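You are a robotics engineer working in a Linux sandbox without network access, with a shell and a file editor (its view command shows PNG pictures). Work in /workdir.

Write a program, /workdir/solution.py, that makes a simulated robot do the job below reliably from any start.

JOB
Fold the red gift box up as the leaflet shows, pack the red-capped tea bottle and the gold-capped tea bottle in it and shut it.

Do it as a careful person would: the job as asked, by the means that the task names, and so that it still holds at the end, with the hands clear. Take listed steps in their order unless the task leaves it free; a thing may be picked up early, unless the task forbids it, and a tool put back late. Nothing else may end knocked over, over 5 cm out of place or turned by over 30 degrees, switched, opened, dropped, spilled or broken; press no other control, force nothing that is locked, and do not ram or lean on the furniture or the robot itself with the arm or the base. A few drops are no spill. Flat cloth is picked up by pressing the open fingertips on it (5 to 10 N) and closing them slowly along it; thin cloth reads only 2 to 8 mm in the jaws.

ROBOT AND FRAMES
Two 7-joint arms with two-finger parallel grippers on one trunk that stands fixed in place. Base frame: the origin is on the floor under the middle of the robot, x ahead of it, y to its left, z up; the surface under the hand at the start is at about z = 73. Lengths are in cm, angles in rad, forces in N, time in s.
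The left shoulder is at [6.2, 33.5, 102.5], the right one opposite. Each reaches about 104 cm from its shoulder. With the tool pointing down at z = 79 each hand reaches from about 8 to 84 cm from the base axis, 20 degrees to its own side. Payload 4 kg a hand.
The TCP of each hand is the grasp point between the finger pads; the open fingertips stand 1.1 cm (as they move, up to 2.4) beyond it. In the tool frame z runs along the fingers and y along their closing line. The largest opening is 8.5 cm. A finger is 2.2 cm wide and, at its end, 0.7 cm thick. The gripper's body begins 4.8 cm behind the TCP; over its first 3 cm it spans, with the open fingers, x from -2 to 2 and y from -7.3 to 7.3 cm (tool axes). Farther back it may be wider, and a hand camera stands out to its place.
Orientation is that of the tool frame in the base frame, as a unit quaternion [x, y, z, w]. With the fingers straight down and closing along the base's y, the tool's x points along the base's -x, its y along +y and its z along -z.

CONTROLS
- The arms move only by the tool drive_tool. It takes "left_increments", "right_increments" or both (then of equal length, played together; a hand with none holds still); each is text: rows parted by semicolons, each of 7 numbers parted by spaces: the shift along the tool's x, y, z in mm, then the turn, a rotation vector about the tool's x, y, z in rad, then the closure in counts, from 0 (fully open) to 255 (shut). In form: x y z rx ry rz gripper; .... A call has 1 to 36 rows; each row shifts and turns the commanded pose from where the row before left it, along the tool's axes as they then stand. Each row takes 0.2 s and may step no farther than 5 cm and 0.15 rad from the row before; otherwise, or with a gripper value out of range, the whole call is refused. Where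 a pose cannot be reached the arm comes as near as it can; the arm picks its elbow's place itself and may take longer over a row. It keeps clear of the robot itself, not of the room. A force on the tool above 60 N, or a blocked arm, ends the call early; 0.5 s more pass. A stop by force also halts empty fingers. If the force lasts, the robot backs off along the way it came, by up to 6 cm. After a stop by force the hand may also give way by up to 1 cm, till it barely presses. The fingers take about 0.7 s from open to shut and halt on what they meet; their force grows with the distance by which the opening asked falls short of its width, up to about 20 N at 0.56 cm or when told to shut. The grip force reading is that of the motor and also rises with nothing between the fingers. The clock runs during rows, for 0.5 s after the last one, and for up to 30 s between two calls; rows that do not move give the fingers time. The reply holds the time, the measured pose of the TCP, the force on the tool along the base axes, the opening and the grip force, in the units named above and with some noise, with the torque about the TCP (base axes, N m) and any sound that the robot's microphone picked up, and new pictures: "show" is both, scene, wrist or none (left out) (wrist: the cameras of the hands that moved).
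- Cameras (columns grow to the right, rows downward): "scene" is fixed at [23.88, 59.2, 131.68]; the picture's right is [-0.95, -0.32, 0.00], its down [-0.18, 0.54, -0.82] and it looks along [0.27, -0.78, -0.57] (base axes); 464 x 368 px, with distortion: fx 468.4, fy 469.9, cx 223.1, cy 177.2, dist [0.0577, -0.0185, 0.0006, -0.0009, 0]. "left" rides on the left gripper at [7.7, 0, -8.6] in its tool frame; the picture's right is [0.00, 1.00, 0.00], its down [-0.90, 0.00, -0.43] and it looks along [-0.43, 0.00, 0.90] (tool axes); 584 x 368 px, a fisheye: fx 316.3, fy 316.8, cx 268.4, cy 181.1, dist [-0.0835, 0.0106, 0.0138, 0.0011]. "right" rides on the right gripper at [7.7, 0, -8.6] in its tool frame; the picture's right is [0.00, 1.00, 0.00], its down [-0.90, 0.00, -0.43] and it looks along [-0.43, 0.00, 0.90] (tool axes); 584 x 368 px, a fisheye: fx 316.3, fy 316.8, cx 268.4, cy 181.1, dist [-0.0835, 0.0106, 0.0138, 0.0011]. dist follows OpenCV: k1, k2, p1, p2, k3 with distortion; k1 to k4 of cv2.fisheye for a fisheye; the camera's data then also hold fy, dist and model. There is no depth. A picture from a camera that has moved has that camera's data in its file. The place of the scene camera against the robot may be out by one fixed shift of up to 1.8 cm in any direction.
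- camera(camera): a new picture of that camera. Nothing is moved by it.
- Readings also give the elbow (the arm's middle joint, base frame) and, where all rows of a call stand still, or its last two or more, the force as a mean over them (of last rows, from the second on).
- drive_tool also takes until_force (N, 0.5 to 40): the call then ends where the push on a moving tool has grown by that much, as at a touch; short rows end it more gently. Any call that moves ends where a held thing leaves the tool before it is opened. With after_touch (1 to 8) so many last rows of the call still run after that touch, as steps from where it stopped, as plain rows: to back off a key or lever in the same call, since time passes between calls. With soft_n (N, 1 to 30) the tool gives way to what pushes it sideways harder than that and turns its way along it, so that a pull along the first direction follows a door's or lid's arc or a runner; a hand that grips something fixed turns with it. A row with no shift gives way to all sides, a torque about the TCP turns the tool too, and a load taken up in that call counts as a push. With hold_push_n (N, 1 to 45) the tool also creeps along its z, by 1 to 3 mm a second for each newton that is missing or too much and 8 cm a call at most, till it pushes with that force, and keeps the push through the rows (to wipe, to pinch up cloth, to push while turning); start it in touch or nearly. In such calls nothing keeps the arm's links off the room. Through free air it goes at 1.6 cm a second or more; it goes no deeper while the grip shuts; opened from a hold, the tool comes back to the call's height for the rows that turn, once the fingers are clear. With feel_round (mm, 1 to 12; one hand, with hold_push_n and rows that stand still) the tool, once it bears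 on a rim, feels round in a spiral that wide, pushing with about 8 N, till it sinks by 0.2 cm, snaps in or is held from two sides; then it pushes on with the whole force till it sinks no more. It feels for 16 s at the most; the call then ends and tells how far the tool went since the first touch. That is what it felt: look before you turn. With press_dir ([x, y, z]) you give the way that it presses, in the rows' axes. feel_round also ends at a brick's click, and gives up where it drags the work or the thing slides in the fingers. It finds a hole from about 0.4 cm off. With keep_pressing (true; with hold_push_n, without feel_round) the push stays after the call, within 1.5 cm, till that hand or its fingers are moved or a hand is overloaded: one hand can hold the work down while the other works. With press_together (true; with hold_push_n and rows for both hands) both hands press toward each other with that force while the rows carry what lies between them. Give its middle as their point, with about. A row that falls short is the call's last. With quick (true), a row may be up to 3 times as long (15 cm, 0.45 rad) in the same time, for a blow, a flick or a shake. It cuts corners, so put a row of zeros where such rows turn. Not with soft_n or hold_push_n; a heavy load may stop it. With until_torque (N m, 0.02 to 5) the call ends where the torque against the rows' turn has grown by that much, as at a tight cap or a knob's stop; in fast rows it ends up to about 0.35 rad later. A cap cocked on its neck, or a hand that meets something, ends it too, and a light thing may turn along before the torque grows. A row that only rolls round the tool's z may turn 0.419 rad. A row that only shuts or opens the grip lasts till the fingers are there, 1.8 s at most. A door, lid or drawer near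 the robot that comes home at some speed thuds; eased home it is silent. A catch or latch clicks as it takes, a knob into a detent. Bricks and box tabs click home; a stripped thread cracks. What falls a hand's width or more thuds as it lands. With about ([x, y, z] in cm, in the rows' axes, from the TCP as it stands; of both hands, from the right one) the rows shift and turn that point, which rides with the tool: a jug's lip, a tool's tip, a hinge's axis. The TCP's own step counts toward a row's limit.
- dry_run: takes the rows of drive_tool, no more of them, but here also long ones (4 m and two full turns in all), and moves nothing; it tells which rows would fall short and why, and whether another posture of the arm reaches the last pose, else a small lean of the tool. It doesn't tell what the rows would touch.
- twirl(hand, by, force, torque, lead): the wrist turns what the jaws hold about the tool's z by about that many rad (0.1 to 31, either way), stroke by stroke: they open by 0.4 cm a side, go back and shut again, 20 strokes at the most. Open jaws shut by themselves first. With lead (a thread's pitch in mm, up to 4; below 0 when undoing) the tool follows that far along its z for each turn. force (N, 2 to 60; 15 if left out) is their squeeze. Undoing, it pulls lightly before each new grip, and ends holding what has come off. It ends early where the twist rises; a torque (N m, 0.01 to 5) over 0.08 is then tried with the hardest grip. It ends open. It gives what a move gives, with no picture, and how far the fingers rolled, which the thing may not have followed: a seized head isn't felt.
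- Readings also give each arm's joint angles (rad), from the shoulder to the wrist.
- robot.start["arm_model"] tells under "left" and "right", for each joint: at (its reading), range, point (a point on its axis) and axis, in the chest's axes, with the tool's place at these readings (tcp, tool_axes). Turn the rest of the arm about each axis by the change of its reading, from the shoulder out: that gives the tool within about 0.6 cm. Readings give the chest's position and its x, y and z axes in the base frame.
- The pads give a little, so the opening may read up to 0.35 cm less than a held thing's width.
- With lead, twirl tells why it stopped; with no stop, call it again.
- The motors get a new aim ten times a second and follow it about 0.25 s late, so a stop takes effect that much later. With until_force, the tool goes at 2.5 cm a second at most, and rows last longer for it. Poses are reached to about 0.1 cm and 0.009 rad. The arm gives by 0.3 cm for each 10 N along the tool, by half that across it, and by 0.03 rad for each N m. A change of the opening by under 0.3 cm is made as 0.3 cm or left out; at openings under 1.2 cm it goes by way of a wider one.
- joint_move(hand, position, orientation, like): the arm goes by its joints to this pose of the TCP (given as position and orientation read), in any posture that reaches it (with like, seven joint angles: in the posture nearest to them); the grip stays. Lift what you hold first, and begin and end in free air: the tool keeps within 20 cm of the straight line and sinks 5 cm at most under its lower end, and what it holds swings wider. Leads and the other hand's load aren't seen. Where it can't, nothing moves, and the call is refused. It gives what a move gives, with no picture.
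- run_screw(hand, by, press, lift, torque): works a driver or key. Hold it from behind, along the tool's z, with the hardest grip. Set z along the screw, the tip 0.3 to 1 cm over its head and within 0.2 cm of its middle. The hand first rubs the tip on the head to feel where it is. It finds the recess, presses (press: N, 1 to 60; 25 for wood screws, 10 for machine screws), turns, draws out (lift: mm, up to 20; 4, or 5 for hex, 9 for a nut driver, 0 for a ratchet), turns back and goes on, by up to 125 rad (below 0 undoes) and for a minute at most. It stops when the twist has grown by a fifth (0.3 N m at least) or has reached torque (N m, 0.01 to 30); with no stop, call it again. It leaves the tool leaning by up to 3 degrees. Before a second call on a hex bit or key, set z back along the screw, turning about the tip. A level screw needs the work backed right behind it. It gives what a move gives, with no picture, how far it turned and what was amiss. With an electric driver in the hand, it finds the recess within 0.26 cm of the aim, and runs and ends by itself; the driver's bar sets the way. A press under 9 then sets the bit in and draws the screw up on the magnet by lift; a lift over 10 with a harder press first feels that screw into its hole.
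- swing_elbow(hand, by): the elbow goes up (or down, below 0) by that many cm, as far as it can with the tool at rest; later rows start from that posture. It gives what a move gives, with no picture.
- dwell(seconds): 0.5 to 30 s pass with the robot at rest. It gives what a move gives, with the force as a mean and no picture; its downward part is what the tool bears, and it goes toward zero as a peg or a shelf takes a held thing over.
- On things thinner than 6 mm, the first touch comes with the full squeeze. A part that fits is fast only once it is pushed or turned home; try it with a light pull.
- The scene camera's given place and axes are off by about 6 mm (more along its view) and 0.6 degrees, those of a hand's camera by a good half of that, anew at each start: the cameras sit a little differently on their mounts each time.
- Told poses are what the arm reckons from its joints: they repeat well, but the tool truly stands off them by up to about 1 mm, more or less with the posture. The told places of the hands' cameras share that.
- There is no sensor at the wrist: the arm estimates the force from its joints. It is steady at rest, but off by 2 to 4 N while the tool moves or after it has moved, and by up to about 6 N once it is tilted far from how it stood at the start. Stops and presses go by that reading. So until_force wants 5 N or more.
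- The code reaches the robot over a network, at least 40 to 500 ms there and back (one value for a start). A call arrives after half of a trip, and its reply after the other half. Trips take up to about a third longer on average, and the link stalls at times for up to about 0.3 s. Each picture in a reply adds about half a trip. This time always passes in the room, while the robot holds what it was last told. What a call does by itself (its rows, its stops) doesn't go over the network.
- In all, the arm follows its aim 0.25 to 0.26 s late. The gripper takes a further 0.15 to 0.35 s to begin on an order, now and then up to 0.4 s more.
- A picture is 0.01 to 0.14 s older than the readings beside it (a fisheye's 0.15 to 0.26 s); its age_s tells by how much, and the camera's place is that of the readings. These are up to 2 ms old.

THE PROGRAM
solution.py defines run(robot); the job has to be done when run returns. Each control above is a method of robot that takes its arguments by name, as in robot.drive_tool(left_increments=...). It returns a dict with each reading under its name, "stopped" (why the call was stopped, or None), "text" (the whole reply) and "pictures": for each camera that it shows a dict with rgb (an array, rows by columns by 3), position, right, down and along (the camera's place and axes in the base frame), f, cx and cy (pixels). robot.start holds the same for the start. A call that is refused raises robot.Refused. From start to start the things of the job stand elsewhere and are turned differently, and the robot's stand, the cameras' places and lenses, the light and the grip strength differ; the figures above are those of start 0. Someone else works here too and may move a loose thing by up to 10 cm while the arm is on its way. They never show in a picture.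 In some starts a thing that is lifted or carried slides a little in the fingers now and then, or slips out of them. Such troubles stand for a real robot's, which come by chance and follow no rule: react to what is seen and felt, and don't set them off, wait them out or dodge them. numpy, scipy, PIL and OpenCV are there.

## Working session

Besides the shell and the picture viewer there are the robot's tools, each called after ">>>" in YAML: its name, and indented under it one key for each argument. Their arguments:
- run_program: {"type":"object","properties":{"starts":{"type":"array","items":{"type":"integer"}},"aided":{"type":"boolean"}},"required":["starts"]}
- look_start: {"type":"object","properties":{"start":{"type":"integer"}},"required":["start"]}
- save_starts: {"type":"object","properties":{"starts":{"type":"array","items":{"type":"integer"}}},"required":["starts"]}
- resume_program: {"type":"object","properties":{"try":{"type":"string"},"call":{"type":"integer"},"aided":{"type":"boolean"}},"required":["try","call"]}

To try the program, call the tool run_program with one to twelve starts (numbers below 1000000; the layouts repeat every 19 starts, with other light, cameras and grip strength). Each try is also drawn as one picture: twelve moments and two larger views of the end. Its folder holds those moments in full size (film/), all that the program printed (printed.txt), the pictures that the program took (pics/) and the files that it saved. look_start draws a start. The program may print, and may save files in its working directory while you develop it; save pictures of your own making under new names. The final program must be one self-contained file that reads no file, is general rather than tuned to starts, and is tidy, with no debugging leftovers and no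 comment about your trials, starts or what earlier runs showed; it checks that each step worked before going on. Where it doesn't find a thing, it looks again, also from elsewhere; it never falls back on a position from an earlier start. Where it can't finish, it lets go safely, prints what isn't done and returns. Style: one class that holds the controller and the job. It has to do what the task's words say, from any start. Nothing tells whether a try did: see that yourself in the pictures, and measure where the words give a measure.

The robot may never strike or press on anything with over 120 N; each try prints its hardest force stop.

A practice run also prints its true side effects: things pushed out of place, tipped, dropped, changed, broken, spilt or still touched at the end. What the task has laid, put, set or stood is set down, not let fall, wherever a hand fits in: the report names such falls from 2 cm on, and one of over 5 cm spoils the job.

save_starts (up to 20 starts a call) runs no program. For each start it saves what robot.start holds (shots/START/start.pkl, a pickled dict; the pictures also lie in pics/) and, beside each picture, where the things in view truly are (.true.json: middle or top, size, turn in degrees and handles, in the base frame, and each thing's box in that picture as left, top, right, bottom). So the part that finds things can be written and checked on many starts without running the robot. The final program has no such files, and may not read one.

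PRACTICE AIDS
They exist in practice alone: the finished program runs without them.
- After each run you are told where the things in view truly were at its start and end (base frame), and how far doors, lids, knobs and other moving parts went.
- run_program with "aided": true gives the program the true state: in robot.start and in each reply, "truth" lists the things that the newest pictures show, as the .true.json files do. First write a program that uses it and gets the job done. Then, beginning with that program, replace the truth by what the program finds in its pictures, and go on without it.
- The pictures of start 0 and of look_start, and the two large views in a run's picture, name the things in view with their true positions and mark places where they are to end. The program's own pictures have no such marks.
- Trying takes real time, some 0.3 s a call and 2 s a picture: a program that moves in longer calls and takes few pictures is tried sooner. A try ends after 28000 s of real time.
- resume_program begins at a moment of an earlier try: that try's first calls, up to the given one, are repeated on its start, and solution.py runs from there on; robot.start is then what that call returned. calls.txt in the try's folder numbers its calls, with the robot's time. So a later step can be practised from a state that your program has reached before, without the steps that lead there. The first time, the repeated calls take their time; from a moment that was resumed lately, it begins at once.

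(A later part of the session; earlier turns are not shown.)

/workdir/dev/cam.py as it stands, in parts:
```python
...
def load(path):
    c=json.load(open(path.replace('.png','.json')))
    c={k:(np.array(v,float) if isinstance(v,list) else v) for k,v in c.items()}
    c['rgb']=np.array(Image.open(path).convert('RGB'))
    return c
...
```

```bash
cd /workdir; cat dev/sim.py; cat dev/t1.py
```

```text
"""My own rough model of the cell, for planning clearances offline."""
import numpy as np, mujoco, pickle, json, cv2, sys, os
from scipy.spatial import ConvexHull
from scipy.spatial.transform import Rotation as Rot
sys.path.insert(0,'/workdir/dev')
from kin import Arm
from PIL import Image
HANDS=('left','right')
PAR=dict(mu_f=.6,mu_t=.5,mu_b=.4,k=.15,yld=25,fl=0.002,dens=.06,hull=True,bm=.3,lim=None)
T=.28
def s_(v): return ' '.join('%.5f'%x for x in np.ravel(v))
class Model:
    def __init__(s,par): s.assets=[]; s.n=0; s.par=par
    def mesh(s,V,attr=''):
        s.n+=1; s.assets.append('<mesh name="m%d" vertex="%s"/>'%(s.n,s_(np.array(V)/100)))
        return '<geom type="mesh" mesh="m%d" %s/>'%(s.n,attr)
    def box(s,lo,hi,attr=''):
        lo,hi=np.array(lo,float),np.array(hi,float)
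        return '<geom type="box" pos="%s" size="%s" %s/>'%(s_((lo+hi)/200),s_(abs(hi-lo)/200),attr)
    def hand(s,h,i):
        A='class="hand%d"'%i
        def disc(y,z,r,x): return [(a*x,y+r*np.cos(t),z+r*np.sin(t)) for a in(-1,1) for t in np.arange(8)*np.pi/4+np.pi/8]
        ring=lambda r,z:[(r*np.cos(t),r*np.sin(t),z) for t in np.arange(10)*np.pi/5]
        x='<body name="%s" gravcomp="1"><freejoint name="%s"/><inertial pos="0 0 0" mass="2" diaginertia=".02 .02 .02"/><site name="%s_tcp"/>'%(h,h,h)
        x+=s.mesh(ring(3.75,-10.2)+ring(3.75,-14)+[(a*1.6,b*2.3,-4.9) for a in(-1,1) for b in(-1,1)]+[(a*1.6,b*4.2,-8.2) for a in(-1,1) for b in(-1,1)],A+' name="%s_palm"'%h)
        x+=s.mesh(ring(3.9,-14)+ring(4.2,-33),A+' name="%s_wrist" rgba=".8 .8 .8 1"'%h)
        x+=s.box([-5.6,-1.7,-12.4],[-3,1.7,-8.4],A+' name="%s_plug"'%h)
        x+=s.mesh([(a,b*1.3,c) for a,c in((6.3,-9.1),(8.6,-8.0),(9.9,-10.8),(7.7,-11.9),(3.7,-12.8),(3.7,-11.6)) for b in(-1,1)],A+' name="%s_cam"'%h)
        x+=s.mesh([(a,b*4.5,c) for a,c in((3,-15),(8.5,-16),(8.5,-19),(3,-22)) for b in(-1,1)],A+' name="%s_vis" rgba=".8 .8 .8 1"'%h)
        for sd,q in(('a','1 0 0 0'),('b','0 0 0 1')):
            n=h+sd; J='axis="1 0 0" damping=".05" armature=".002"'
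            x+='<body quat="%s" gravcomp="1"><joint name="%s" pos="0 .0132 -.0775" %s/><inertial pos="0 .03 -.05" mass=".03" diaginertia="1e-5 1e-5 1e-5"/>'%(q,n,J)
            x+=s.mesh(disc(1.32,-7.75,.6,1.9)+disc(5.02,-3.35,.55,1.7),A+' name="%s_link"'%n)
            x+='<body gravcomp="1"><joint name="%sf" pos="0 .0502 -.0335" %s/><inertial pos="0 .05 -.02" mass=".03" diaginertia="1e-5 1e-5 1e-5"/>'%(n,J)
            x+=s.box([-1.1,4.26,-2.65],[1.1,4.98,1.1],A+' name="%s_pad" rgba=".45 .45 .45 1"'%n)
            back=[(a*.7,b,c) for a in(-1,1) for b in(4.9,5.55) for c in(.55,-3)]
            kn=disc(5.02,-3.35,.55,1.3)+disc(6.82,-4,.5,1.3)
            if s.par['hull']: x+=s.mesh(back+kn,A+' name="%s_back"'%n)
            else: x+=s.mesh(back,A+' name="%s_back"'%n)+s.mesh(kn,A+' name="%s_kn"'%n)
            x+='</body></body>'
            x+='<body quat="%s" gravcomp="1"><joint name="%sd" pos="0 .0306 -.0835" %s/><inertial pos="0 .05 -.07" mass=".03" diaginertia="1e-5 1e-5 1e-5"/>'%(q,n,J)
            x+=s.mesh(disc(6.21,-8.76,.55,1.6)+disc(6.82,-4,.5,1.6),A+' name="%s_coup"'%n)+s.mesh(disc(3.06,-8.35,.7,.6)+disc(6.21,-8.5,.7,.6),A+' name="%s_drv"'%n)+'</body>'
        return x+'</body><body name="%s_m" mocap="true"><site name="%s_aim"/></body>'%(h,h)
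    def blank(s):
        def slab(P,name):
            P=np.array(P,float)
            if P.shape==(2,2): return s.box([*P[0],-T/2],[*P[1],T/2],'class="card" name="%s"'%name)
            return s.mesh([(a,b,c) for a,b in P for c in(-T/2,T/2)],'class="card" name="%s"'%name)
        s.joints=[]
        def flap(name,piv,ax,P,inner=''):
            s.joints.append(name)
            return '<body name="%s"><joint name="%s" pos="%s 0" axis="%s" class="crease"/>%s%s</body>'%(name,name,s_(np.array(piv)/100),s_(ax),slab(P,name),inner)
        x='<body name="box"><freejoint name="box"/>'+slab([[-9.6,-6.7],[9.6,6.7]],'base')
        fe='';be='';wi=''
        for g,n in((-1,'left'),(1,'right')):
            m=lambda P:[(g*a,b) for a,b in P]; ax=[0,-g,0]
            ear=[(9.3,7.05),(15.2,7.1),(15.5,7.4),(15.5,11.6),(13.3,13.0),(9.3,13.2)]
            be+=flap(n+' back ear',[g*9.3,10],ax,m(ear)); fe+=flap(n+' front ear',[g*9.3,-10],ax,m([(a,-b) for a,b in ear]))
            wi+=flap(n+' lid wing',[g*8.5,20],ax,m([(8.5,13.7),(10,14.1),(12.4,16.4),(14.1,19.2),(14.1,23.8),(8.5,25.9)]))
            inn=flap(n+' inner wall',[g*17.02,0],ax,m([(17.02,-6.4),(23.5,-6.1),(23.5,6.1),(17.02,6.4)]))
            x+=flap(n+' outer wall',[g*9.62,0],ax,m([(9.62,-6.75),(16.33,6.75)]),flap(n+' wall top',[g*16.33,0],ax,m([(16.33,-6.4),(17.02,6.4)]),inn))
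        x+=flap('front wall',[0,-6.7],[-1,0,0],[[-9.3,-13.3],[9.3,-6.7]],fe)
        tuck=flap('tuck flap',[0,26.45],[1,0,0],[(-7.95,26.45),(7.95,26.45),(7.95,31.2),(7.5,32.1),(6.6,32.5),(-6.6,32.5),(-7.5,32.1),(-7.95,31.2)])
        x+=flap('back wall',[0,6.7],[1,0,0],[[-9.3,6.7],[9.3,13.4]],be+flap('lid',[0,13.4],[1,0,0],[[-8.5,13.4],[8.5,26.45]],wi+tuck))
        return x+'</body>'
    def bottle(s,n,col):
        x='<body name="%s"><freejoint name="%s"/><inertial pos="0 0 -.012" mass="%g" diaginertia="5e-4 5e-4 1.2e-4"/>'%(n,n,s.par['bm'])
        x+='<geom class="bot" name="%s_body" type="cylinder" size=".0285 .054" pos="0 0 -.019" rgba=".8 .8 .3 1"/>'%n
        x+=s.mesh([(r*np.cos(t),r*np.sin(t),z) for r,z in((2.8,3.5),(1.8,5.5)) for t in np.arange(12)*np.pi/6],'class="bot" name="%s_sh" rgba=".8 .8 .3 1"'%n)
        return x+'<geom class="bot" name="%s_cap" type="cylinder" size=".0197 .011" pos="0 0 .066" rgba="%s"/></body>'%(n,col)
    def xml(s,edge):
        p=s.par
        body=s.hand('left',0)+s.hand('right',1)+s.blank()+s.bottle('red','.9 .1 .1 1')+s.bottle('gold','.9 .7 .1 1')
        body+=s.box([edge,-60,69],[edge+68,110,73],'name="table" rgba=".7 .55 .35 1" contype="16" conaffinity="15" friction="%g" priority="1" solref=".004 1" solimp=".95 .99 .001"'%p['mu_t'])
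        act='';eq=''
        for h in HANDS:
            for k in range(6):
                g=[0]*6; g[k]=1; kp=[3500,3500,2800,33,33,33][k]
                act+='<position site="%s_tcp" refsite="%s_aim" gear="%s" kp="%g" kv="%g"/>'%(h,h,s_(g),kp,kp*.07)
            act+='<position name="%s_g" joint="%sa" kp="20" kv="1" forcerange="-2.2 2.2"/>'%(h,h)
            E='solref=".004 1" solimp=".98 .999 .001"'
            eq+='<joint joint1="%sb" joint2="%sa" %s/>'%(h,h,E)
            for sd in 'ab': eq+='<joint joint1="%sf" joint2="%s" polycoef="0 -1 0 0 0" %s/><joint joint1="%sd" joint2="%s" %s/>'%(h+sd,h+sd,E,h+sd,h+sd,E)
        return '''<mujoco><compiler angle="radian"/><option timestep=".002" integrator="implicitfast" cone="elliptic" impratio="10"><flag multiccd="enable"/></option>
<default><default class="card"><geom density="%g" friction="%g" rgba=".8 .2 .2 1" contype="4" conaffinity="15" solref=".004 1" solimp=".95 .99 .001"/></default>
<default class="bot"><geom friction=".6" contype="8" conaffinity="15" condim="4" solref=".004 1" solimp=".95 .99 .001"/></default>
<default class="crease"><joint stiffness="%g" damping=".002" armature="2e-5" frictionloss="%g" range="-.6 2.8"/></default>
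<default class="hand0"><geom friction="%g .01" condim="4" priority="2" contype="1" conaffinity="14" rgba=".2 .2 .25 1" solref=".004 1" solimp=".95 .99 .001"/></default>
<default class="hand1"><geom friction="%g .01" condim="4" priority="2" contype="2" conaffinity="13" rgba=".2 .25 .2 1" solref=".004 1" solimp=".95 .99 .001"/></default></default>
<asset>%s</asset><worldbody>%s</worldbody><equality>%s</equality><actuator>%s</actuator></mujoco>'''%(p['dens']/T*1000,p['mu_b'],p['k'],p['fl'],p['mu_f'],p['mu_f'],''.join(s.assets),body,eq,act)
def ang_of(op): return np.arctan2(3.7,4.4)-np.arcsin((op/2-.56)/5.749)
def op_of(a): return 2*(5.749*np.sin(np.arctan2(3.7,4.4)-a)+.56)
EDGE=[20,26,29,27.5,29,29,25,30.5,25.5,31,33.5,35,25,36,27,35,24.5,29,29.5]
class Refused(Exception): pass
class Sim:
    Refused=Refused
    def __init__(s,start=2,box=None,bottles=None,**par):
        s.par={**PAR,**par}; st=pickle.load(open('/workdir/shots/%d/start.pkl'%start,'rb')); th={}
        for c in ['scene','left','right']:
            for t in json.load(open('/workdir/shots/%d/pics/000_%s.true.json'%(start,c)))['things']: th[t['name']]=t
        M=Model(s.par); s.m=m=mujoco.MjModel.from_xml_string(M.xml(EDGE[start])); s.d=d=mujoco.MjData(m); s.J=M.joints
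        s.qa=np.array([m.joint(n).qposadr[0] for n in s.J]); s.edge=EDGE[start]
        b=th['red gift box']; box=box or (*b['centre'][:2],b['yaw'])
        s.put('box',[box[0],box[1],73+T/2],Rot.from_euler('z',box[2],degrees=True).as_matrix())
        for i,n in enumerate(('red','gold')): s.put(n,[*(bottles[i] if bottles else th[n+'-capped tea bottle']['centre'][:2]),80.3],np.eye(3))
        s.arm={h:Arm(st,h) for h in HANDS}; s.q={h:np.array(st[h+'_joint angles']) for h in HANDS}
        s.cmd={}; s.g={h:0 for h in HANDS}; s.notes=[]; s.st=st; s.latched={}; s.films=[]; s.every=None; s.touch={}; s.views=None
        for h in HANDS:
            s.cmd[h]=(np.array(st[h+'_position']),Rot.from_quat(st[h+'_orientation']).as_matrix()); s.put(h,*s.cmd[h]); s.aim(h,*s.cmd[h])
        s.setup(); s.advance(.2); s.start={**st,**s.reply(None)}
    def setup(s):
        if os.path.exists('/workdir/dev/crease.py'):
            import crease; s.crease=crease.Crease(s)
        else: s.crease=None
    def put(s,n,p,R):
        a=s.m.joint(n).qposadr[0]; s.d.qpos[a:a+3]=np.array(p)/100; s.d.qpos[a+3:a+7]=Rot.from_matrix(R).as_quat(scalar_first=True)
    def aim(s,h,p,R):
        i=s.m.body(h+'_m').mocapid[0]; s.d.mocap_pos[i]=np.array(p)/100; mujoco.mju_mat2Quat(s.d.mocap_quat[i],np.ascontiguousarray(R).ravel())
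    def pose(s,n): b=s.d.body(n); return b.xpos*100,b.xmat.reshape(3,3).copy()
    def force(s,h):
        i=HANDS.index(h)*7; a=s.m.joint(h).dofadr[0]; return -s.d.qfrc_actuator[a:a+3].copy()
    def tick(s):
        m,d=s.m,s.d
        for h in HANDS:
            i=HANDS.index(h)*7+6; want=ang_of(8.55*(1-s.g[h]/255)-(.5 if s.g[h]==255 else 0))
            d.ctrl[i]+=np.clip(want-d.ctrl[i],-.024,.024)
        if s.crease: s.crease.tick()
        else:
            q=d.qpos[s.qa]; y=np.radians(s.par['yld']); m.qpos_spring[s.qa]=np.clip(m.qpos_spring[s.qa],q-y,q+y)
        mujoco.mj_step(m,d,10)
    def advance(s,t):
        for _ in range(int(round(t/.02))): s.tick()
    def contacts(s):
        f=np.zeros(6); out={}
        for i in range(s.d.ncon):
            c=s.d.contact[i]; a,b=s.m.geom(c.geom1).name,s.m.geom(c.geom2).name
            ha=a.startswith(HANDS) and '_' in a; hb=b.startswith(HANDS) and '_' in b
            if ha or hb:
                mujoco.mj_contactForce(s.m,s.d,i,f); k=(a,b) if ha else (b,a)
                out[k]=out.get(k,0)+f[0]
        return out
    def ikrow(s,h,p,R):
        A=s.arm[h]; pref=s.q[h].copy(); pref[2]*=.9
        q,e=A.ik(p,R,s.q[h],pref=None,it=30)
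        s.q[h]=q; P=A.fk(q)[2]
        if e>.3: s.notes.append('%s hand OUT OF REACH %.1f q=%s'%(h,e,np.round(q,2)))
        if np.linalg.norm(P[5]-P[1])<25.5: s.notes.append('%s wrist near shoulder'%h)
        if min(P[3][2],P[5][2])<84: s.notes.append('%s arm low: elbow z %.0f wrist z %.0f'%(h,P[3][2],P[5][2]))
    def drive_tool(s,left_increments=None,right_increments=None,show=None,until_force=None,**kw):
        rows={h:[np.array(r.split(),float) for r in t.split(';')] for h,t in zip(HANDS,(left_increments,right_increments)) if t}
        stop=None; f0={h:s.force(h) for h in HANDS}
        for i in range(len(next(iter(rows.values())))):
            old=dict(s.cmd); n=10
            if until_force: n=max(10,int(max(np.linalg.norm(r[i][:3]) for r in rows.values())/25/.02))
            for h,r in rows.items():
                if np.linalg.norm(r[i][:3])>50.01 or np.linalg.norm(r[i][3:6])>(.42 if np.abs(r[i][3:5]).max()<1e-6 else .1501): raise Refused('row too long')
                s.g[h]=r[i][6]
            for j in range(1,n+1):
                for h,r in rows.items():
                    p,R=old[h]; s.cmd[h]=(p+R@r[i][:3]/10*j/n,R@Rot.from_rotvec(r[i][3:6]*j/n).as_matrix()); s.aim(h,*s.cmd[h])
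                s.tick()
                if j%2==0:
                    con=s.contacts()
                    for k,v in con.items(): s.touch[k]=max(s.touch.get(k,0),v)
                    for h in rows:
                        F=sum(v for k,v in con.items() if k[0].startswith(h)) 
                        net=np.linalg.norm(s.net(h))
                        if net>60: stop='the force on the tool passed its limit'
                        if until_force and np.linalg.norm(s.net(h)-f0[h])>until_force: stop='the force on the tool changed by as much as was asked'
                    if stop: break
            for h in rows: s.ikrow(h,*s.cmd[h])
            s.rowcount=getattr(s,'rowcount',0)+1
            if s.every and s.rowcount%s.every==0: s.snap()
            if stop:
                for h in rows: s.cmd[h]=s.pose(h); s.aim(h,*s.cmd[h])
                break
        s.advance(.6); return s.reply(stop)
    def net(s,h):
        a=s.m.joint(h).dofadr[0]; return s.d.qfrc_constraint[a:a+3].copy()
    def joint_move(s,hand,position,orientation,like=None):
        p,R=np.array(position),Rot.from_quat(orientation).as_matrix(); A=s.arm[hand]
        s.q[hand],e=A.ik(p,R,like if like is not None else s.q[hand],it=200); s.cmd[hand]=(p,R); s.put(hand,p,R); s.aim(hand,p,R); s.advance(.2); return s.reply(None)
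    def dwell(s,seconds): s.advance(seconds); return s.reply(None)
    def camera(s,camera): return {**s.reply(None),'pictures':{camera:None}}
    def reply(s,stop):
        r={'stopped':stop,'clock':s.d.time,'pictures':{}}
        for h in HANDS:
            p,R=s.pose(h); r[h+'_position']=list(p); r[h+'_orientation']=list(Rot.from_matrix(R).as_quat()); r[h+'_contact_force']=list(s.net(h))
            r[h+'_opening']=max(0,op_of(s.d.joint(h+'a').qpos[0])); r[h+'_joint angles']=[round(float(x),2) for x in s.q[h]]; r[h+'_elbow']=[round(float(x)) for x in s.arm[h].fk(s.q[h])[2][3]]
        p,R=s.pose('box'); tr=[{'name':'red gift box','centre':[round(float(x),2) for x in p],'yaw':round(float(np.degrees(np.arctan2(R[1,0],R[0,0]))),1),'tilt':round(np.degrees(np.arccos(min(1,R[2,2]))))}]
        tr+=[{'name':'red gift box '+n,'now':float(np.degrees(s.d.qpos[a]))} for n,a in zip(s.J,s.qa)]
        for n in('red','gold'):
            p,R=s.pose(n); tr+=[{'name':n+'-capped tea bottle','centre':list(p)},{'name':n+' bottle cap','centre':list(p+R[:,2]*6.9)}]
        r['truth']=tr; lines=list(dict.fromkeys(n[:22] for n in s.notes)); lines=[[m for m in s.notes if m.startswith(l)][-1] for l in lines]
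        t=['%s>%s %.0f'%(a.replace('left','L').replace('right','R'),b,v) for (a,b),v in s.touch.items() if v>.05 and (not a.endswith(('pad','back')) or s.par.get('all'))]
        r['text']='\n'.join(['clock']+lines+(['touch: '+', '.join(t)] if t else [])+([stop] if stop else [])); s.notes=[]; s.touch={}
        return r
    # ---------------------------------------------------------------- drawing
    def faces(s):
        if not hasattr(s,'hulls'):
            s.hulls=[]
            for g in range(s.m.ngeom):
                t=s.m.geom_type[g]; z=s.m.geom_size[g]
                if t==6: V=np.array([(a,b,c) for a in(-1,1) for b in(-1,1) for c in(-1,1)])*z
                elif t==5: V=np.array([(z[0]*np.cos(a),z[0]*np.sin(a),c*z[1]) for a in np.arange(14)*np.pi/7 for c in(-1,1)])
                else: i=s.m.geom_dataid[g]; V=s.m.mesh_vert[s.m.mesh_vertadr[i]:s.m.mesh_vertadr[i]+s.m.mesh_vertnum[i]]
                V=np.array(V,float)*100; Hh=ConvexHull(V); F={}
                for e,tri in zip(Hh.equations,Hh.simplices): F.setdefault(tuple(np.round(e[:3],2)+0.),set()).update(tri)
                fl=[]
                for n,idx in F.items():
                    P=V[list(idx)]; c=P.mean(0); a=P[0]-c; b=np.cross(n,a); fl.append((np.array(n),P[np.argsort(np.arctan2((P-c)@b,(P-c)@a))]))
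                s.hulls.append(fl)
        for g,fl in enumerate(s.hulls):
            R=s.d.geom_xmat[g].reshape(3,3); p=s.d.geom_xpos[g]*100
            for n,P in fl: yield g,R@n,P@R.T+p
    def draw(s,az,el,centre=(0,2,8),w=44,size=(440,380)):
        """orthographic view in the box's frame; az 0 looks from the front"""
        if not hasattr(s,'ref') or s.par.get('follow',True):
            p,R=s.pose('box'); y=np.arctan2(R[1,0],R[0,0]); s.ref=(np.array([p[0],p[1],73]),Rot.from_euler('z',y).as_matrix())
        O,B=s.ref; a,e=np.radians([az,el]); fw=B@np.array([-np.sin(a)*np.cos(e),np.cos(a)*np.cos(e),-np.sin(e)]); rt=B@np.array([np.cos(a),np.sin(a),0]); dn=np.cross(fw,rt)
        C=np.array([rt,dn,fw]); c=O+B@centre; k=size[0]/w; img=np.full((size[1],size[0],3),235,np.uint8); Z=np.full(img.shape[:2],1e9,np.float32); ID=np.zeros(img.shape[:2],np.int32); n_=0
        for g,n,P in s.faces():
            nc=C@n
            if nc[2]>-1e-3: continue
            Q=(P-c)@C.T; uv=Q[:,:2]*k+np.array(size)/2; lo=np.maximum(np.floor(uv.min(0)).astype(int),0); hi=np.minimum(np.ceil(uv.max(0)).astype(int)+1,size)
            if (hi<=lo).any(): continue
            mk=np.zeros((hi[1]-lo[1],hi[0]-lo[0]),np.uint8); cv2.fillConvexPoly(mk,np.round((uv-lo)*16).astype(np.int32),1,shift=4)
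            z=Q[0,2]-(nc[0]*(np.arange(lo[0],hi[0])[None]-uv[0,0])+nc[1]*(np.arange(lo[1],hi[1])[:,None]-uv[0,1]))/k/nc[2]; z=np.clip(z,Q[:,2].min(),Q[:,2].max())
            sl=(slice(lo[1],hi[1]),slice(lo[0],hi[0])); w_=(mk>0)&(z<Z[sl]); Z[sl][w_]=z[w_]; ID[sl][w_]=g+1
            img[sl][w_]=np.clip(s.m.geom_rgba[g,:3]*255*(.7+.6*max(0,nc@[-.35,-.5,-.79]))+15,0,255)
        ed=(ID!=np.roll(ID,1,0))|(ID!=np.roll(ID,1,1)); img[ed]=img[ed]//2
        return img
    def snap(s,tag='',views=None):
        ims=[s.draw(*v) for v in (views or s.views or [(30,30)])]
        cv2.putText(ims[0],'%s %.0fs'%(tag,s.d.time),(4,14),0,.5,(0,0,255),1); s.films+=ims
    def save(s,path='/workdir/pics/s.png',cols=4):
        f=s.films+[np.zeros_like(s.films[0])]*(-len(s.films)%cols)
        Image.fromarray(np.vstack([np.hstack(f[i:i+cols]) for i in range(0,len(f),cols)])).save(path)
    def state(s): return (s.d.qpos.copy(),s.d.qvel.copy(),s.d.ctrl.copy(),s.m.qpos_spring.copy(),dict(s.cmd),dict(s.g),dict(s.q),s.crease.state() if s.crease else None)
    def restore(s,x):
        s.d.qpos[:],s.d.qvel[:],s.d.ctrl[:],s.m.qpos_spring[:]=x[:4]; s.cmd,s.g,s.q=dict(x[4]),dict(x[5]),dict(x[6])
        if s.crease: s.crease.restore(x[7])
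        for h in HANDS: s.aim(h,*s.cmd[h])
        s.advance(.04); s.start={**s.st,**s.reply(None)}
import sys,time; sys.path.insert(0,'/workdir/dev')
import lib0; from lib0 import *; lib0.log=print
from sim import Sim
t=time.time()
robot=Sim(13,box=(44.7,-1,-125),all=True)
b=Base(robot); b.truebox(); b.home()
R=H(0,lean(20,-1,0))
b.drive(right=[b.K([0,0,20],R),b.K([0,0,3],R)],still=3)
b.drive(right=b.K([0,0,.0],R),still=2,step=.5); b.say('press')
e=b.B.T@unit([-.05,-1,0]); out=b.B.T@[1,0,0]
Rl=framex(lean(58,e[0],e[1]),-out)
P=np.array([7,-12,-1.5])
b.drive(left=[b.K(P-e*10+[0,0,20]+out*8,H(120)),b.K(P-e*10+[0,0,10]+out*6,Rl),b.K(P-e*7+[0,0,4],Rl),b.K(P-e*5,Rl)],still=2,step=2); b.say('near'); robot.snap('',[(30,30),(-50,10),(90,5),(0,89)])
b.drive(left=[b.K(P,Rl)],still=2,step=.5); b.say('under'); b.joints(); robot.snap('',[(30,30),(-50,10),(90,5),(0,89)])
arc=lambda a:b.K(np.array([7,-6.7,.15])+rot([1,0,0],-a)@[0,-5.3,-1.5],Rl)
for a in [10,25,45,25,75,90,55,110,70,130,80]:
    b.drive(left=arc(a),still=3,step=1); b.say('arc%d'%a,['left'])
    if a in (45,90,110,130): robot.snap()
robot.save(); print(time.time()-t)
```

View /workdir/start0/pics/000_scene.png

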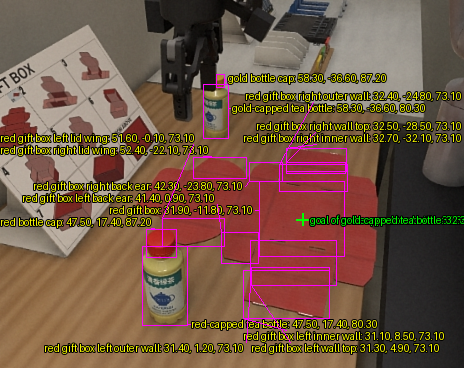

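```bash
cd /workdir; cat runs/011_start13/calls.txt | cut -c1-200; cat runs/011_start13/log.txt | cut -c1-260; cat runs/012_start13/log.txt | cut -c1-260; cat runs/013_start6/log.txt | cut -c1-260; cat dev/kin.py dev/cam.py
```

```text
1 8.9 s joint_move
2 15.9 s joint_move
3 19.9 s drive_tool
4 22.0 s drive_tool
5 23.7 s drive_tool
6 25.5 s drive_tool
7 27.2 s drive_tool
8 29.0 s drive_tool
9 30.8 s drive_tool
10 32.5 s drive_tool
11 34.5 s drive_tool
12 36.9 s drive_tool
13 42.5 s drive_tool
[1 9s] home L tip[-22.63 -23.21  30.93] F[ 0.3  1.5 -0.4] o8.5 | box[51.6, -1.8, 73.1] -124.0 t0
[2 16s] home R tip[27.01 10.29 30.9 ] F[1.  0.4 0.8] o8.5 | box[51.6, -1.8, 73.1] -124.0 t0
   joints [-0.422, 0.265, -0.642, 1.595, 0.159, 1.333, -0.236] [-0.417, 0.267, -0.641, 1.593, 0.164, 1.337, -0.244] [15.39, 37.99, 143.19] [15.51, -37.91, 143.19]
[4 22s] press L tip[-22.69 -23.25  30.91] F[-0.6 -0.2  0. ] o8.5 R tip[-0.    8.07  0.27] F[2.2 0.3 3.5] o8.5 | box[51.6, -1.8, 73.1] -124.0 t0
[5 24s] drag R tip[1.33 6.01 0.27] F[0.5 0.2 4.4] o8.5 | box[50.4, -1.6, 73.2] -124.0 t0
[6 26s] drag R tip[2.75 3.94 0.29] F[0.4 1.  5.4] o8.6 | box[49.1, -1.5, 73.1] -124.0 t0
[7 27s] drag R tip[4.19 1.83 0.29] F[0.7 1.7 5.3] o8.5 | box[47.7, -1.3, 73.1] -124.0 t0
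[8 29s] drag R tip[ 5.61 -0.22  0.29] F[0.1 1.  5.1] o8.6 | box[46.2, -1.2, 73.1] -125.0 t0
[9 31s] drag R tip[ 6.97 -2.32  0.29] F[0.2 2.3 5.2] o8.6 | box[44.7, -1.0, 73.1] -125.0 t0
[12 37s] press L tip[-25.57 -17.54  30.91] F[ 0.3  0.1 -0.1] o8.5 R tip[0.02 0.03 0.37] F[ 2.9 -2.2  6.1] o0.0 | box[44.7, -1.0, 73.1] -125.0 t0
   ! left hand out of reach, approached as far as the arm can: row 21 (row 21: joint 4 at its end (1 is at the shoulder); short by 0.7 cm and 0.07 rad)
[13 42s] ABORT L tip[ -0.7  -16.14  10.57] F[-0.8  0.1 -0.7] o0.0 R tip[0.02 0.03 0.37] F[ 2.3 -1.1  5.9] o0.0 | box[44.7, -1.0, 73.1] -125.0 t0
   joints [-0.546, 0.682, -1.011, 2.529, 0.281, -0.115, 0.677] [0.464, 0.74, -0.206, 2.042, 0.401, 0.042, -1.599] [27.89, 47.31, 135.49] [31.5, -20.8, 133.61]
   ! stops so far: 1, the hardest at 60 N
   ! stopped in row 33 (left hand): the force on the tool passed its limit at 60 N (the readings are from after the stop); the commanded pose is now the measured one
[1 44s] under L tip[  3.17 -13.63  -1.22] F[0.7 0.2 0.8] o0.0 R tip[0.13 0.29 0.44] F[ 2.6 -1.3  0.2] o0.0 | box[45.0, -1.5, 73.2] -122.0 t0
   joints [-0.63, 1.482, -0.876, 2.26, 0.82, -0.014, 1.038] [0.461, 0.738, -0.206, 2.042, 0.4, 0.044, -1.597] [39.4, 58.3, 106.72] [31.52, -21.0, 133.71]
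   ! stops so far: 1, the hardest at 60 N
[2 46s] z L tip[  5.91 -11.93  -1.13] F[-2.9 -2.8  4.3] o0.0 | box[45.9, -3.2, 73.2] -120.0 t0
   ! stops so far: 1, the hardest at 60 N
[3 48s] z L tip[  5.92 -11.94  -0.87] F[-1.9 -0.4 -0.2] o0.0 | box[45.9, -3.2, 73.2] -120.0 t0
   ! stops so far: 1, the hardest at 60 N
[4 50s] z L tip[  5.93 -11.93  -0.56] F[-1.2  0.4 -1.7] o0.0 | box[45.9, -3.2, 73.2] -120.0 t0
   ! stops so far: 1, the hardest at 60 N
[5 51s] z L tip[  5.95 -11.95  -0.33] F[-1.5 -0.2 -1.2] o0.0 | box[45.9, -3.2, 73.2] -120.0 t0
   ! stops so far: 1, the hardest at 60 N
[6 53s] z L tip[  5.92 -11.95   0.01] F[-0.5  3.  -1. ] o0.0 | box[45.9, -3.2, 73.2] -120.0 t0
   ! stops so far: 1, the hardest at 60 N
[7 54s] z L tip[  5.91 -11.86   0.36] F[-1.5 -0.2 -0.6] o0.0 | box[45.9, -3.2, 73.2] -120.0 t0
   ! stops so far: 1, the hardest at 60 N
[8 56s] z L tip[  5.86 -11.91   0.58] F[-1.6 -0.3 -1.5] o0.0 | box[45.9, -3.2, 73.2] -120.0 t0
   ! stops so far: 1, the hardest at 60 N
[9 57s] z L tip[  5.83 -11.89   0.92] F[-1.6  1.7 -1.7] o0.0 | box[45.9, -3.2, 73.2] -120.0 t0
   ! stops so far: 1, the hardest at 60 N
[10 59s] arc25 L tip[  5.84 -11.9    1.26] F[-0.4  1.1 -2.4] o0.0 | box[45.9, -3.2, 73.2] -120.0 t0
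   ! stops so far: 1, the hardest at 60 N
[11 61s] arc30 L tip[  5.82 -11.79   1.78] F[-0.8 -0.7 -0.5] o0.0 | box[45.9, -3.2, 73.2] -120.0 t0
   ! stops so far: 1, the hardest at 60 N
[12 62s] arc15 L tip[  5.93 -12.06   0.35] F[-1.  -0.6 -1.2] o0.0 | box[45.9, -3.2, 73.2] -120.0 t0
   ! stops so far: 1, the hardest at 60 N
[13 64s] arc45 L tip[  5.87 -11.21   3.06] F[0.8 1.4 0. ] o0.0 | box[45.9, -3.2, 73.2] -120.0 t0
   ! stops so far: 1, the hardest at 60 N
[14 66s] arc25 L tip[  5.89 -11.93   1.3 ] F[-1.   1.   2.1] o0.0 | box[45.9, -3.2, 73.2] -120.0 t0
   ! stops so far: 1, the hardest at 60 N
[15 68s] arc60 L tip[  5.92 -10.26   4.12] F[-1.1  0.3 -0.2] o0.0 | box[45.9, -3.2, 73.2] -120.0 t0
   ! stops so far: 1, the hardest at 60 N
[16 70s] arc35 L tip[  5.9  -11.63   2.24] F[-1.4  0.1  0.5] o0.0 | box[45.9, -3.2, 73.2] -120.0 t0
   ! stops so far: 1, the hardest at 60 N
[17 72s] arc75 L tip[ 5.84 -9.1   4.96] F[-0.5 -0.2 -0.3] o0.0 | box[45.9, -3.2, 73.2] -120.0 t0
   ! stops so far: 1, the hardest at 60 N
[18 74s] arc90 L tip[ 5.89 -7.78  5.46] F[ 0.5  0.7 -0.6] o0.0 | box[45.9, -3.2, 73.2] -120.0 t0
   ! stops so far: 1, the hardest at 60 N
[19 76s] arc55 L tip[  5.87 -10.62   3.81] F[-2.3  1.5  1.8] o0.0 | box[45.9, -3.2, 73.2] -120.0 t0
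   ! stops so far: 1, the hardest at 60 N
[20 79s] arc110 L tip[ 5.89 -5.92  5.63] F[-1.9  0.3  0.3] o0.0 | box[45.9, -3.2, 73.2] -120.0 t0
   ! stops so far: 1, the hardest at 60 N
[21 81s] arc70 L tip[ 5.88 -9.49  4.76] F[-0.3  2.1 -1.2] o0.0 | box[45.9, -3.2, 73.2] -120.0 t0
   ! stops so far: 1, the hardest at 60 N
[22 84s] arc130 L tip[ 5.9  -4.09  4.93] F[ 0.6 -0.3 -0.4] o0.0 | box[45.9, -3.2, 73.2] -120.0 t0
   ! stops so far: 1, the hardest at 60 N
[23 86s] arc80 L tip[ 5.83 -8.68  5.2 ] F[-0.3  1.7 -1.8] o0.0 | box[45.9, -3.2, 73.2] -120.0 t0
[1 9s] home L tip[44.97 30.04 30.89] F[-0.1  0.1  0.3] o8.5 | 
[2 16s] home R tip[ 44.98 -30.01  30.88] F[ 0.9 -1.3 -0.3] o8.5 | 
   joints [-0.419, 0.262, -0.634, 1.599, 0.155, 1.332, -0.232] [-0.414, 0.265, -0.632, 1.593, 0.161, 1.339, -0.244] [15.42, 37.9, 143.21] [15.51, -37.91, 143.21]
   ! the left upper arm leant on something, up to 10 N
   ! the left upper arm leant on something, up to 11 N
   ! the left upper arm leant on something, up to 11 N
   ! the left upper arm leant on something, up to 11 N
   ! the left upper arm leant on something, up to 12 N
   ! the left upper arm leant on something, up to 11 N
   ! the left upper arm leant on something, up to 11 N
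   ! the left upper arm leant on something, up to 11 N
20 7.87 0.0
   ! the left upper arm leant on something, up to 11 N
60 6.48 0.1
   ! the left upper arm leant on something, up to 11 N
100 5.21 0.1
   ! the left upper arm leant on something, up to 11 N
140 3.89 0.1
   ! the left upper arm leant on something, up to 11 N
180 2.47 0.0
   ! the left upper arm leant on something, up to 11 N
200 1.8 0.0
   ! the left upper arm leant on something, up to 10 N
215 1.27 0.0
   ! the left upper arm leant on something, up to 10 N
225 1.01 0.0
   ! the left upper arm leant on something, up to 11 N
235 0.6 0.1
   ! the left upper arm leant on something, up to 10 N
245 0.29 0.1
   ! the left upper arm leant on something, up to 10 N
250 0.29 0.1
import numpy as np
from scipy.spatial.transform import Rotation as Rot
def rv2m(a,t):
    x,y,z=a; c,s=np.cos(t),np.sin(t); C=1-c
    return np.array([[c+x*x*C,x*y*C-z*s,x*z*C+y*s],[y*x*C+z*s,c+y*y*C,y*z*C-x*s],[z*x*C-y*s,z*y*C+x*s,c+z*z*C]])
class Arm:
    def __init__(s,start,h):
        m=start['arm_model'][h]; C=np.array(start['chest axes'],float).T; c=np.array(start['chest position'],float)
        s.at=np.array(m['at']); s.rng=np.array(m['range']); s.pt=np.array(m['point'])@C.T+c
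        s.ax=np.array(m['axis'])@C.T; s.ax/=np.linalg.norm(s.ax,axis=1,keepdims=True)
        s.tcp=C@np.array(m['tcp'])+c; s.R=Rot.from_matrix(C@np.array(m['tool_axes']).T).as_matrix()
    def fk(s,q):
        R=np.eye(3); t=np.zeros(3); P=[];A=[]
        for i in range(7):
            P.append(R@s.pt[i]+t); A.append(R@s.ax[i])
            M=rv2m(s.ax[i],q[i]-s.at[i]); t=t+R@(s.pt[i]-M@s.pt[i]); R=R@M
        return R@s.tcp+t,R@s.R,np.array(P),np.array(A)
    def ik(s,p,R,q0,pref=None,it=60,k=.1):
        q=np.array(q0,float)
        for _ in range(it):
            a,Ra,P,A=s.fk(q); e=np.r_[(p-a)/20,Rot.from_matrix(R@Ra.T).as_rotvec()]
            J=np.vstack([np.cross(A,a-P).T/20,A.T]); Ji=J.T@np.linalg.inv(J@J.T+1e-3*np.eye(6))
            d=Ji@e
            if pref is not None: d+=(np.eye(7)-np.linalg.pinv(J)@J)@(pref-q)*k
            d*=min(1,.3/max(1e-9,np.abs(d).max())); q=np.clip(q+d,s.rng[:,0],s.rng[:,1])
            if np.abs(d).max()<1e-4: break
        a,Ra,P,A=s.fk(q)
        return q,np.linalg.norm(p-a)+20*Rot.from_matrix(R@Ra.T).magnitude()
import numpy as np, cv2, json, pickle
from PIL import Image
def load(path):
    c=json.load(open(path.replace('.png','.json')))
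    c={k:(np.array(v,float) if isinstance(v,list) else v) for k,v in c.items()}
    c['rgb']=np.array(Image.open(path).convert('RGB'))
    return c
def project(c,P):
    P=np.asarray(P,float); d=P-c['position']
    x=d@c['right']; y=d@c['down']; z=d@c['along']
    k=c['dist']
    if c['model']=='fisheye':
        r=np.hypot(x,y); th=np.arctan2(r,z); t2=th*th
        td=th*(1+t2*(k[0]+t2*(k[1]+t2*(k[2]+t2*k[3]))))
        s=td/np.maximum(r,1e-9); u=x*s; v=y*s
    else:
        z=np.maximum(z,1e-3); a=x/z;b=y/z;r2=a*a+b*b; g=1+r2*(k[0]+r2*(k[1]+r2*k[4]))
        u=a*g+2*k[2]*a*b+k[3]*(r2+2*a*a); v=b*g+k[2]*(r2+2*b*b)+2*k[3]*a*b
    return np.stack([c['cx']+c['f']*u,c['cy']+c['fy']*v],-1)
def ray(c,uv):
    uv=np.asarray(uv,float).reshape(-1,1,2)
    K=np.array([[c['f'],0,c['cx']],[0,c['fy'],c['cy']],[0,0,1]])
    if c['model']=='fisheye': n=cv2.fisheye.undistortPoints(uv,K,np.array(c['dist'],float))
    else: n=cv2.undistortPoints(uv,K,np.array(c['dist'],float))
    n=n.reshape(-1,2)
    d=n[:,:1]*c['right']+n[:,1:]*c['down']+c['along']
    return d/np.linalg.norm(d,axis=1,keepdims=True)
def onz(c,uv,z):
    d=ray(c,uv); t=(z-c['position'][2])/d[:,2]
    return c['position']+d*t[:,None]
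def ortho(c,o,ex,ey,w,h,res):
    """image whose columns run along ex and rows along ey, centred on o"""
    a=(np.arange(int(w*res))+.5)/res-w/2; b=(np.arange(int(h*res))+.5)/res-h/2
    P=np.asarray(o,float)+a[None,:,None]*np.asarray(ex,float)+b[:,None,None]*np.asarray(ey,float)
    uv=project(c,P).astype(np.float32)
    return cv2.remap(c['rgb'],uv[...,0],uv[...,1],cv2.INTER_CUBIC)
```

```bash
cd /workdir; python3 - <<'E'
import json
for t in json.load(open('shots/13/pics/000_scene.true.json'))['things']: print(t)
E
ls pics
```

```text
{'name': 'red gift box', 'centre': [51.6, -1.8, 73.1], 'size': [19.2, 13.4, 0.3], 'yaw': -124.0, 'tilt': 0, 'foot_top_z': [73.0, 73.3], 'box': [130, 210, 217, 274]}
{'name': 'red-capped tea bottle', 'centre': [73.8, 23.2, 80.3], 'size': [5.8, 5.6, 14.6], 'yaw': -74.0, 'tilt': 0, 'foot_top_z': [73.0, 87.6], 'box': [224, 125, 246, 174]}
{'name': 'red gift box inside', 'top': [51.9, -2.0, 73.3], 'size': [14.8, 10.7], 'yaw': -124.0}
{'name': 'gold-capped tea bottle', 'centre': [68.3, -30.6, 80.3], 'size': [5.8, 5.6, 14.6], 'yaw': 96.0, 'tilt': 0, 'foot_top_z': [73.0, 87.6], 'box': [282, 258, 319, 327]}
{'name': 'red bottle cap', 'centre': [73.8, 23.2, 87.2], 'size': [4.0, 3.9, 1.6], 'yaw': -74.0, 'tilt': 0, 'foot_top_z': [86.3, 88.0], 'box': [228, 117, 243, 129]}
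{'name': 'red gift box left front ear', 'centre': [50.2, 14.0, 73.1], 'handles': [[51.9, 15.8, 73.1]], 'moves': 'turns', 'axis': [0.83, -0.56, 0.0], 'pivot': [48.3, 11.6, 73.1], 'now': -0.0, 'shut_open': [90.0, 0.0], 'box': [139, 194, 172, 211]}
{'name': 'red gift box left wall top', 'centre': [60.9, 12.1, 73.1], 'moves': 'turns', 'axis': [0.83, -0.56, 0.0], 'pivot': [60.7, 11.8, 73.1], 'now': 0.0, 'shut_open': [90.0, 0.0], 'box': [176, 194, 225, 203]}
{'name': 'red gift box left inner wall', 'centre': [62.9, 15.1, 73.1], 'handles': [[64.3, 17.2, 73.1]], 'moves': 'turns', 'axis': [0.83, -0.56, 0.0], 'pivot': [61.0, 12.4, 73.1], 'now': 0.0, 'shut_open': [90.0, 0.0], 'box': [177, 181, 231, 202]}
{'name': 'red gift box left outer wall', 'centre': [58.8, 9.0, 73.1], 'moves': 'turns', 'axis': [0.83, -0.56, 0.0], 'pivot': [56.9, 6.2, 73.1], 'now': 0.0, 'shut_open': [90.0, 0.0], 'box': [164, 195, 226, 219]}
{'name': 'red gift box front wall', 'centre': [43.3, 3.8, 73.1], 'moves': 'turns', 'axis': [0.56, 0.83, 0.0], 'pivot': [46.0, 2.0, 73.1], 'now': 0.0, 'shut_open': [90.0, 0.0], 'box': [101, 206, 163, 260]}
{'name': 'red gift box left back ear', 'centre': [66.7, 3.0, 73.1], 'handles': [[67.7, 5.2, 73.1]], 'moves': 'turns', 'axis': [0.83, -0.56, 0.0], 'pivot': [65.2, 0.3, 73.1], 'now': 0.0, 'shut_open': [90.0, 0.0], 'box': [218, 206, 246, 224]}
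{'name': 'red gift box back wall', 'centre': [60.0, -7.4, 73.1], 'moves': 'turns', 'axis': [-0.56, -0.83, 0.0], 'pivot': [57.2, -5.5, 73.1], 'now': -0.0, 'shut_open': [90.0, 0.0], 'box': [190, 220, 245, 278]}
{'name': 'red gift box right front ear', 'centre': [36.5, -6.5, 73.1], 'handles': [[35.4, -8.8, 73.1]], 'moves': 'turns', 'axis': [-0.83, 0.56, 0.0], 'pivot': [38.0, -3.9, 73.1], 'now': -0.0, 'shut_open': [90.0, 0.0], 'box': [100, 254, 128, 280]}
{'name': 'red tasting sign', 'centre': [47.0, 57.0, 77.4], 'size': [6.0, 0.4, 7.2], 'yaw': -90.0, 'tilt': 0, 'foot_top_z': [73.8, 81.0], 'box': [116, 104, 121, 128]}
{'name': 'red gift box right outer wall', 'centre': [44.4, -12.6, 73.1], 'moves': 'turns', 'axis': [-0.83, 0.56, 0.0], 'pivot': [46.2, -9.8, 73.1], 'now': 0.0, 'shut_open': [90.0, 0.0], 'box': [113, 260, 189, 297]}
{'name': 'ice tube', 'centre': [56.0, 56.5, 76.3], 'size': [3.6, 3.6, 6.6], 'yaw': -90.0, 'tilt': 0, 'foot_top_z': [73.0, 79.6], 'box': [142, 106, 155, 130]}
m1.png
m2.png
m_left.png
m_right.png
s.png
```

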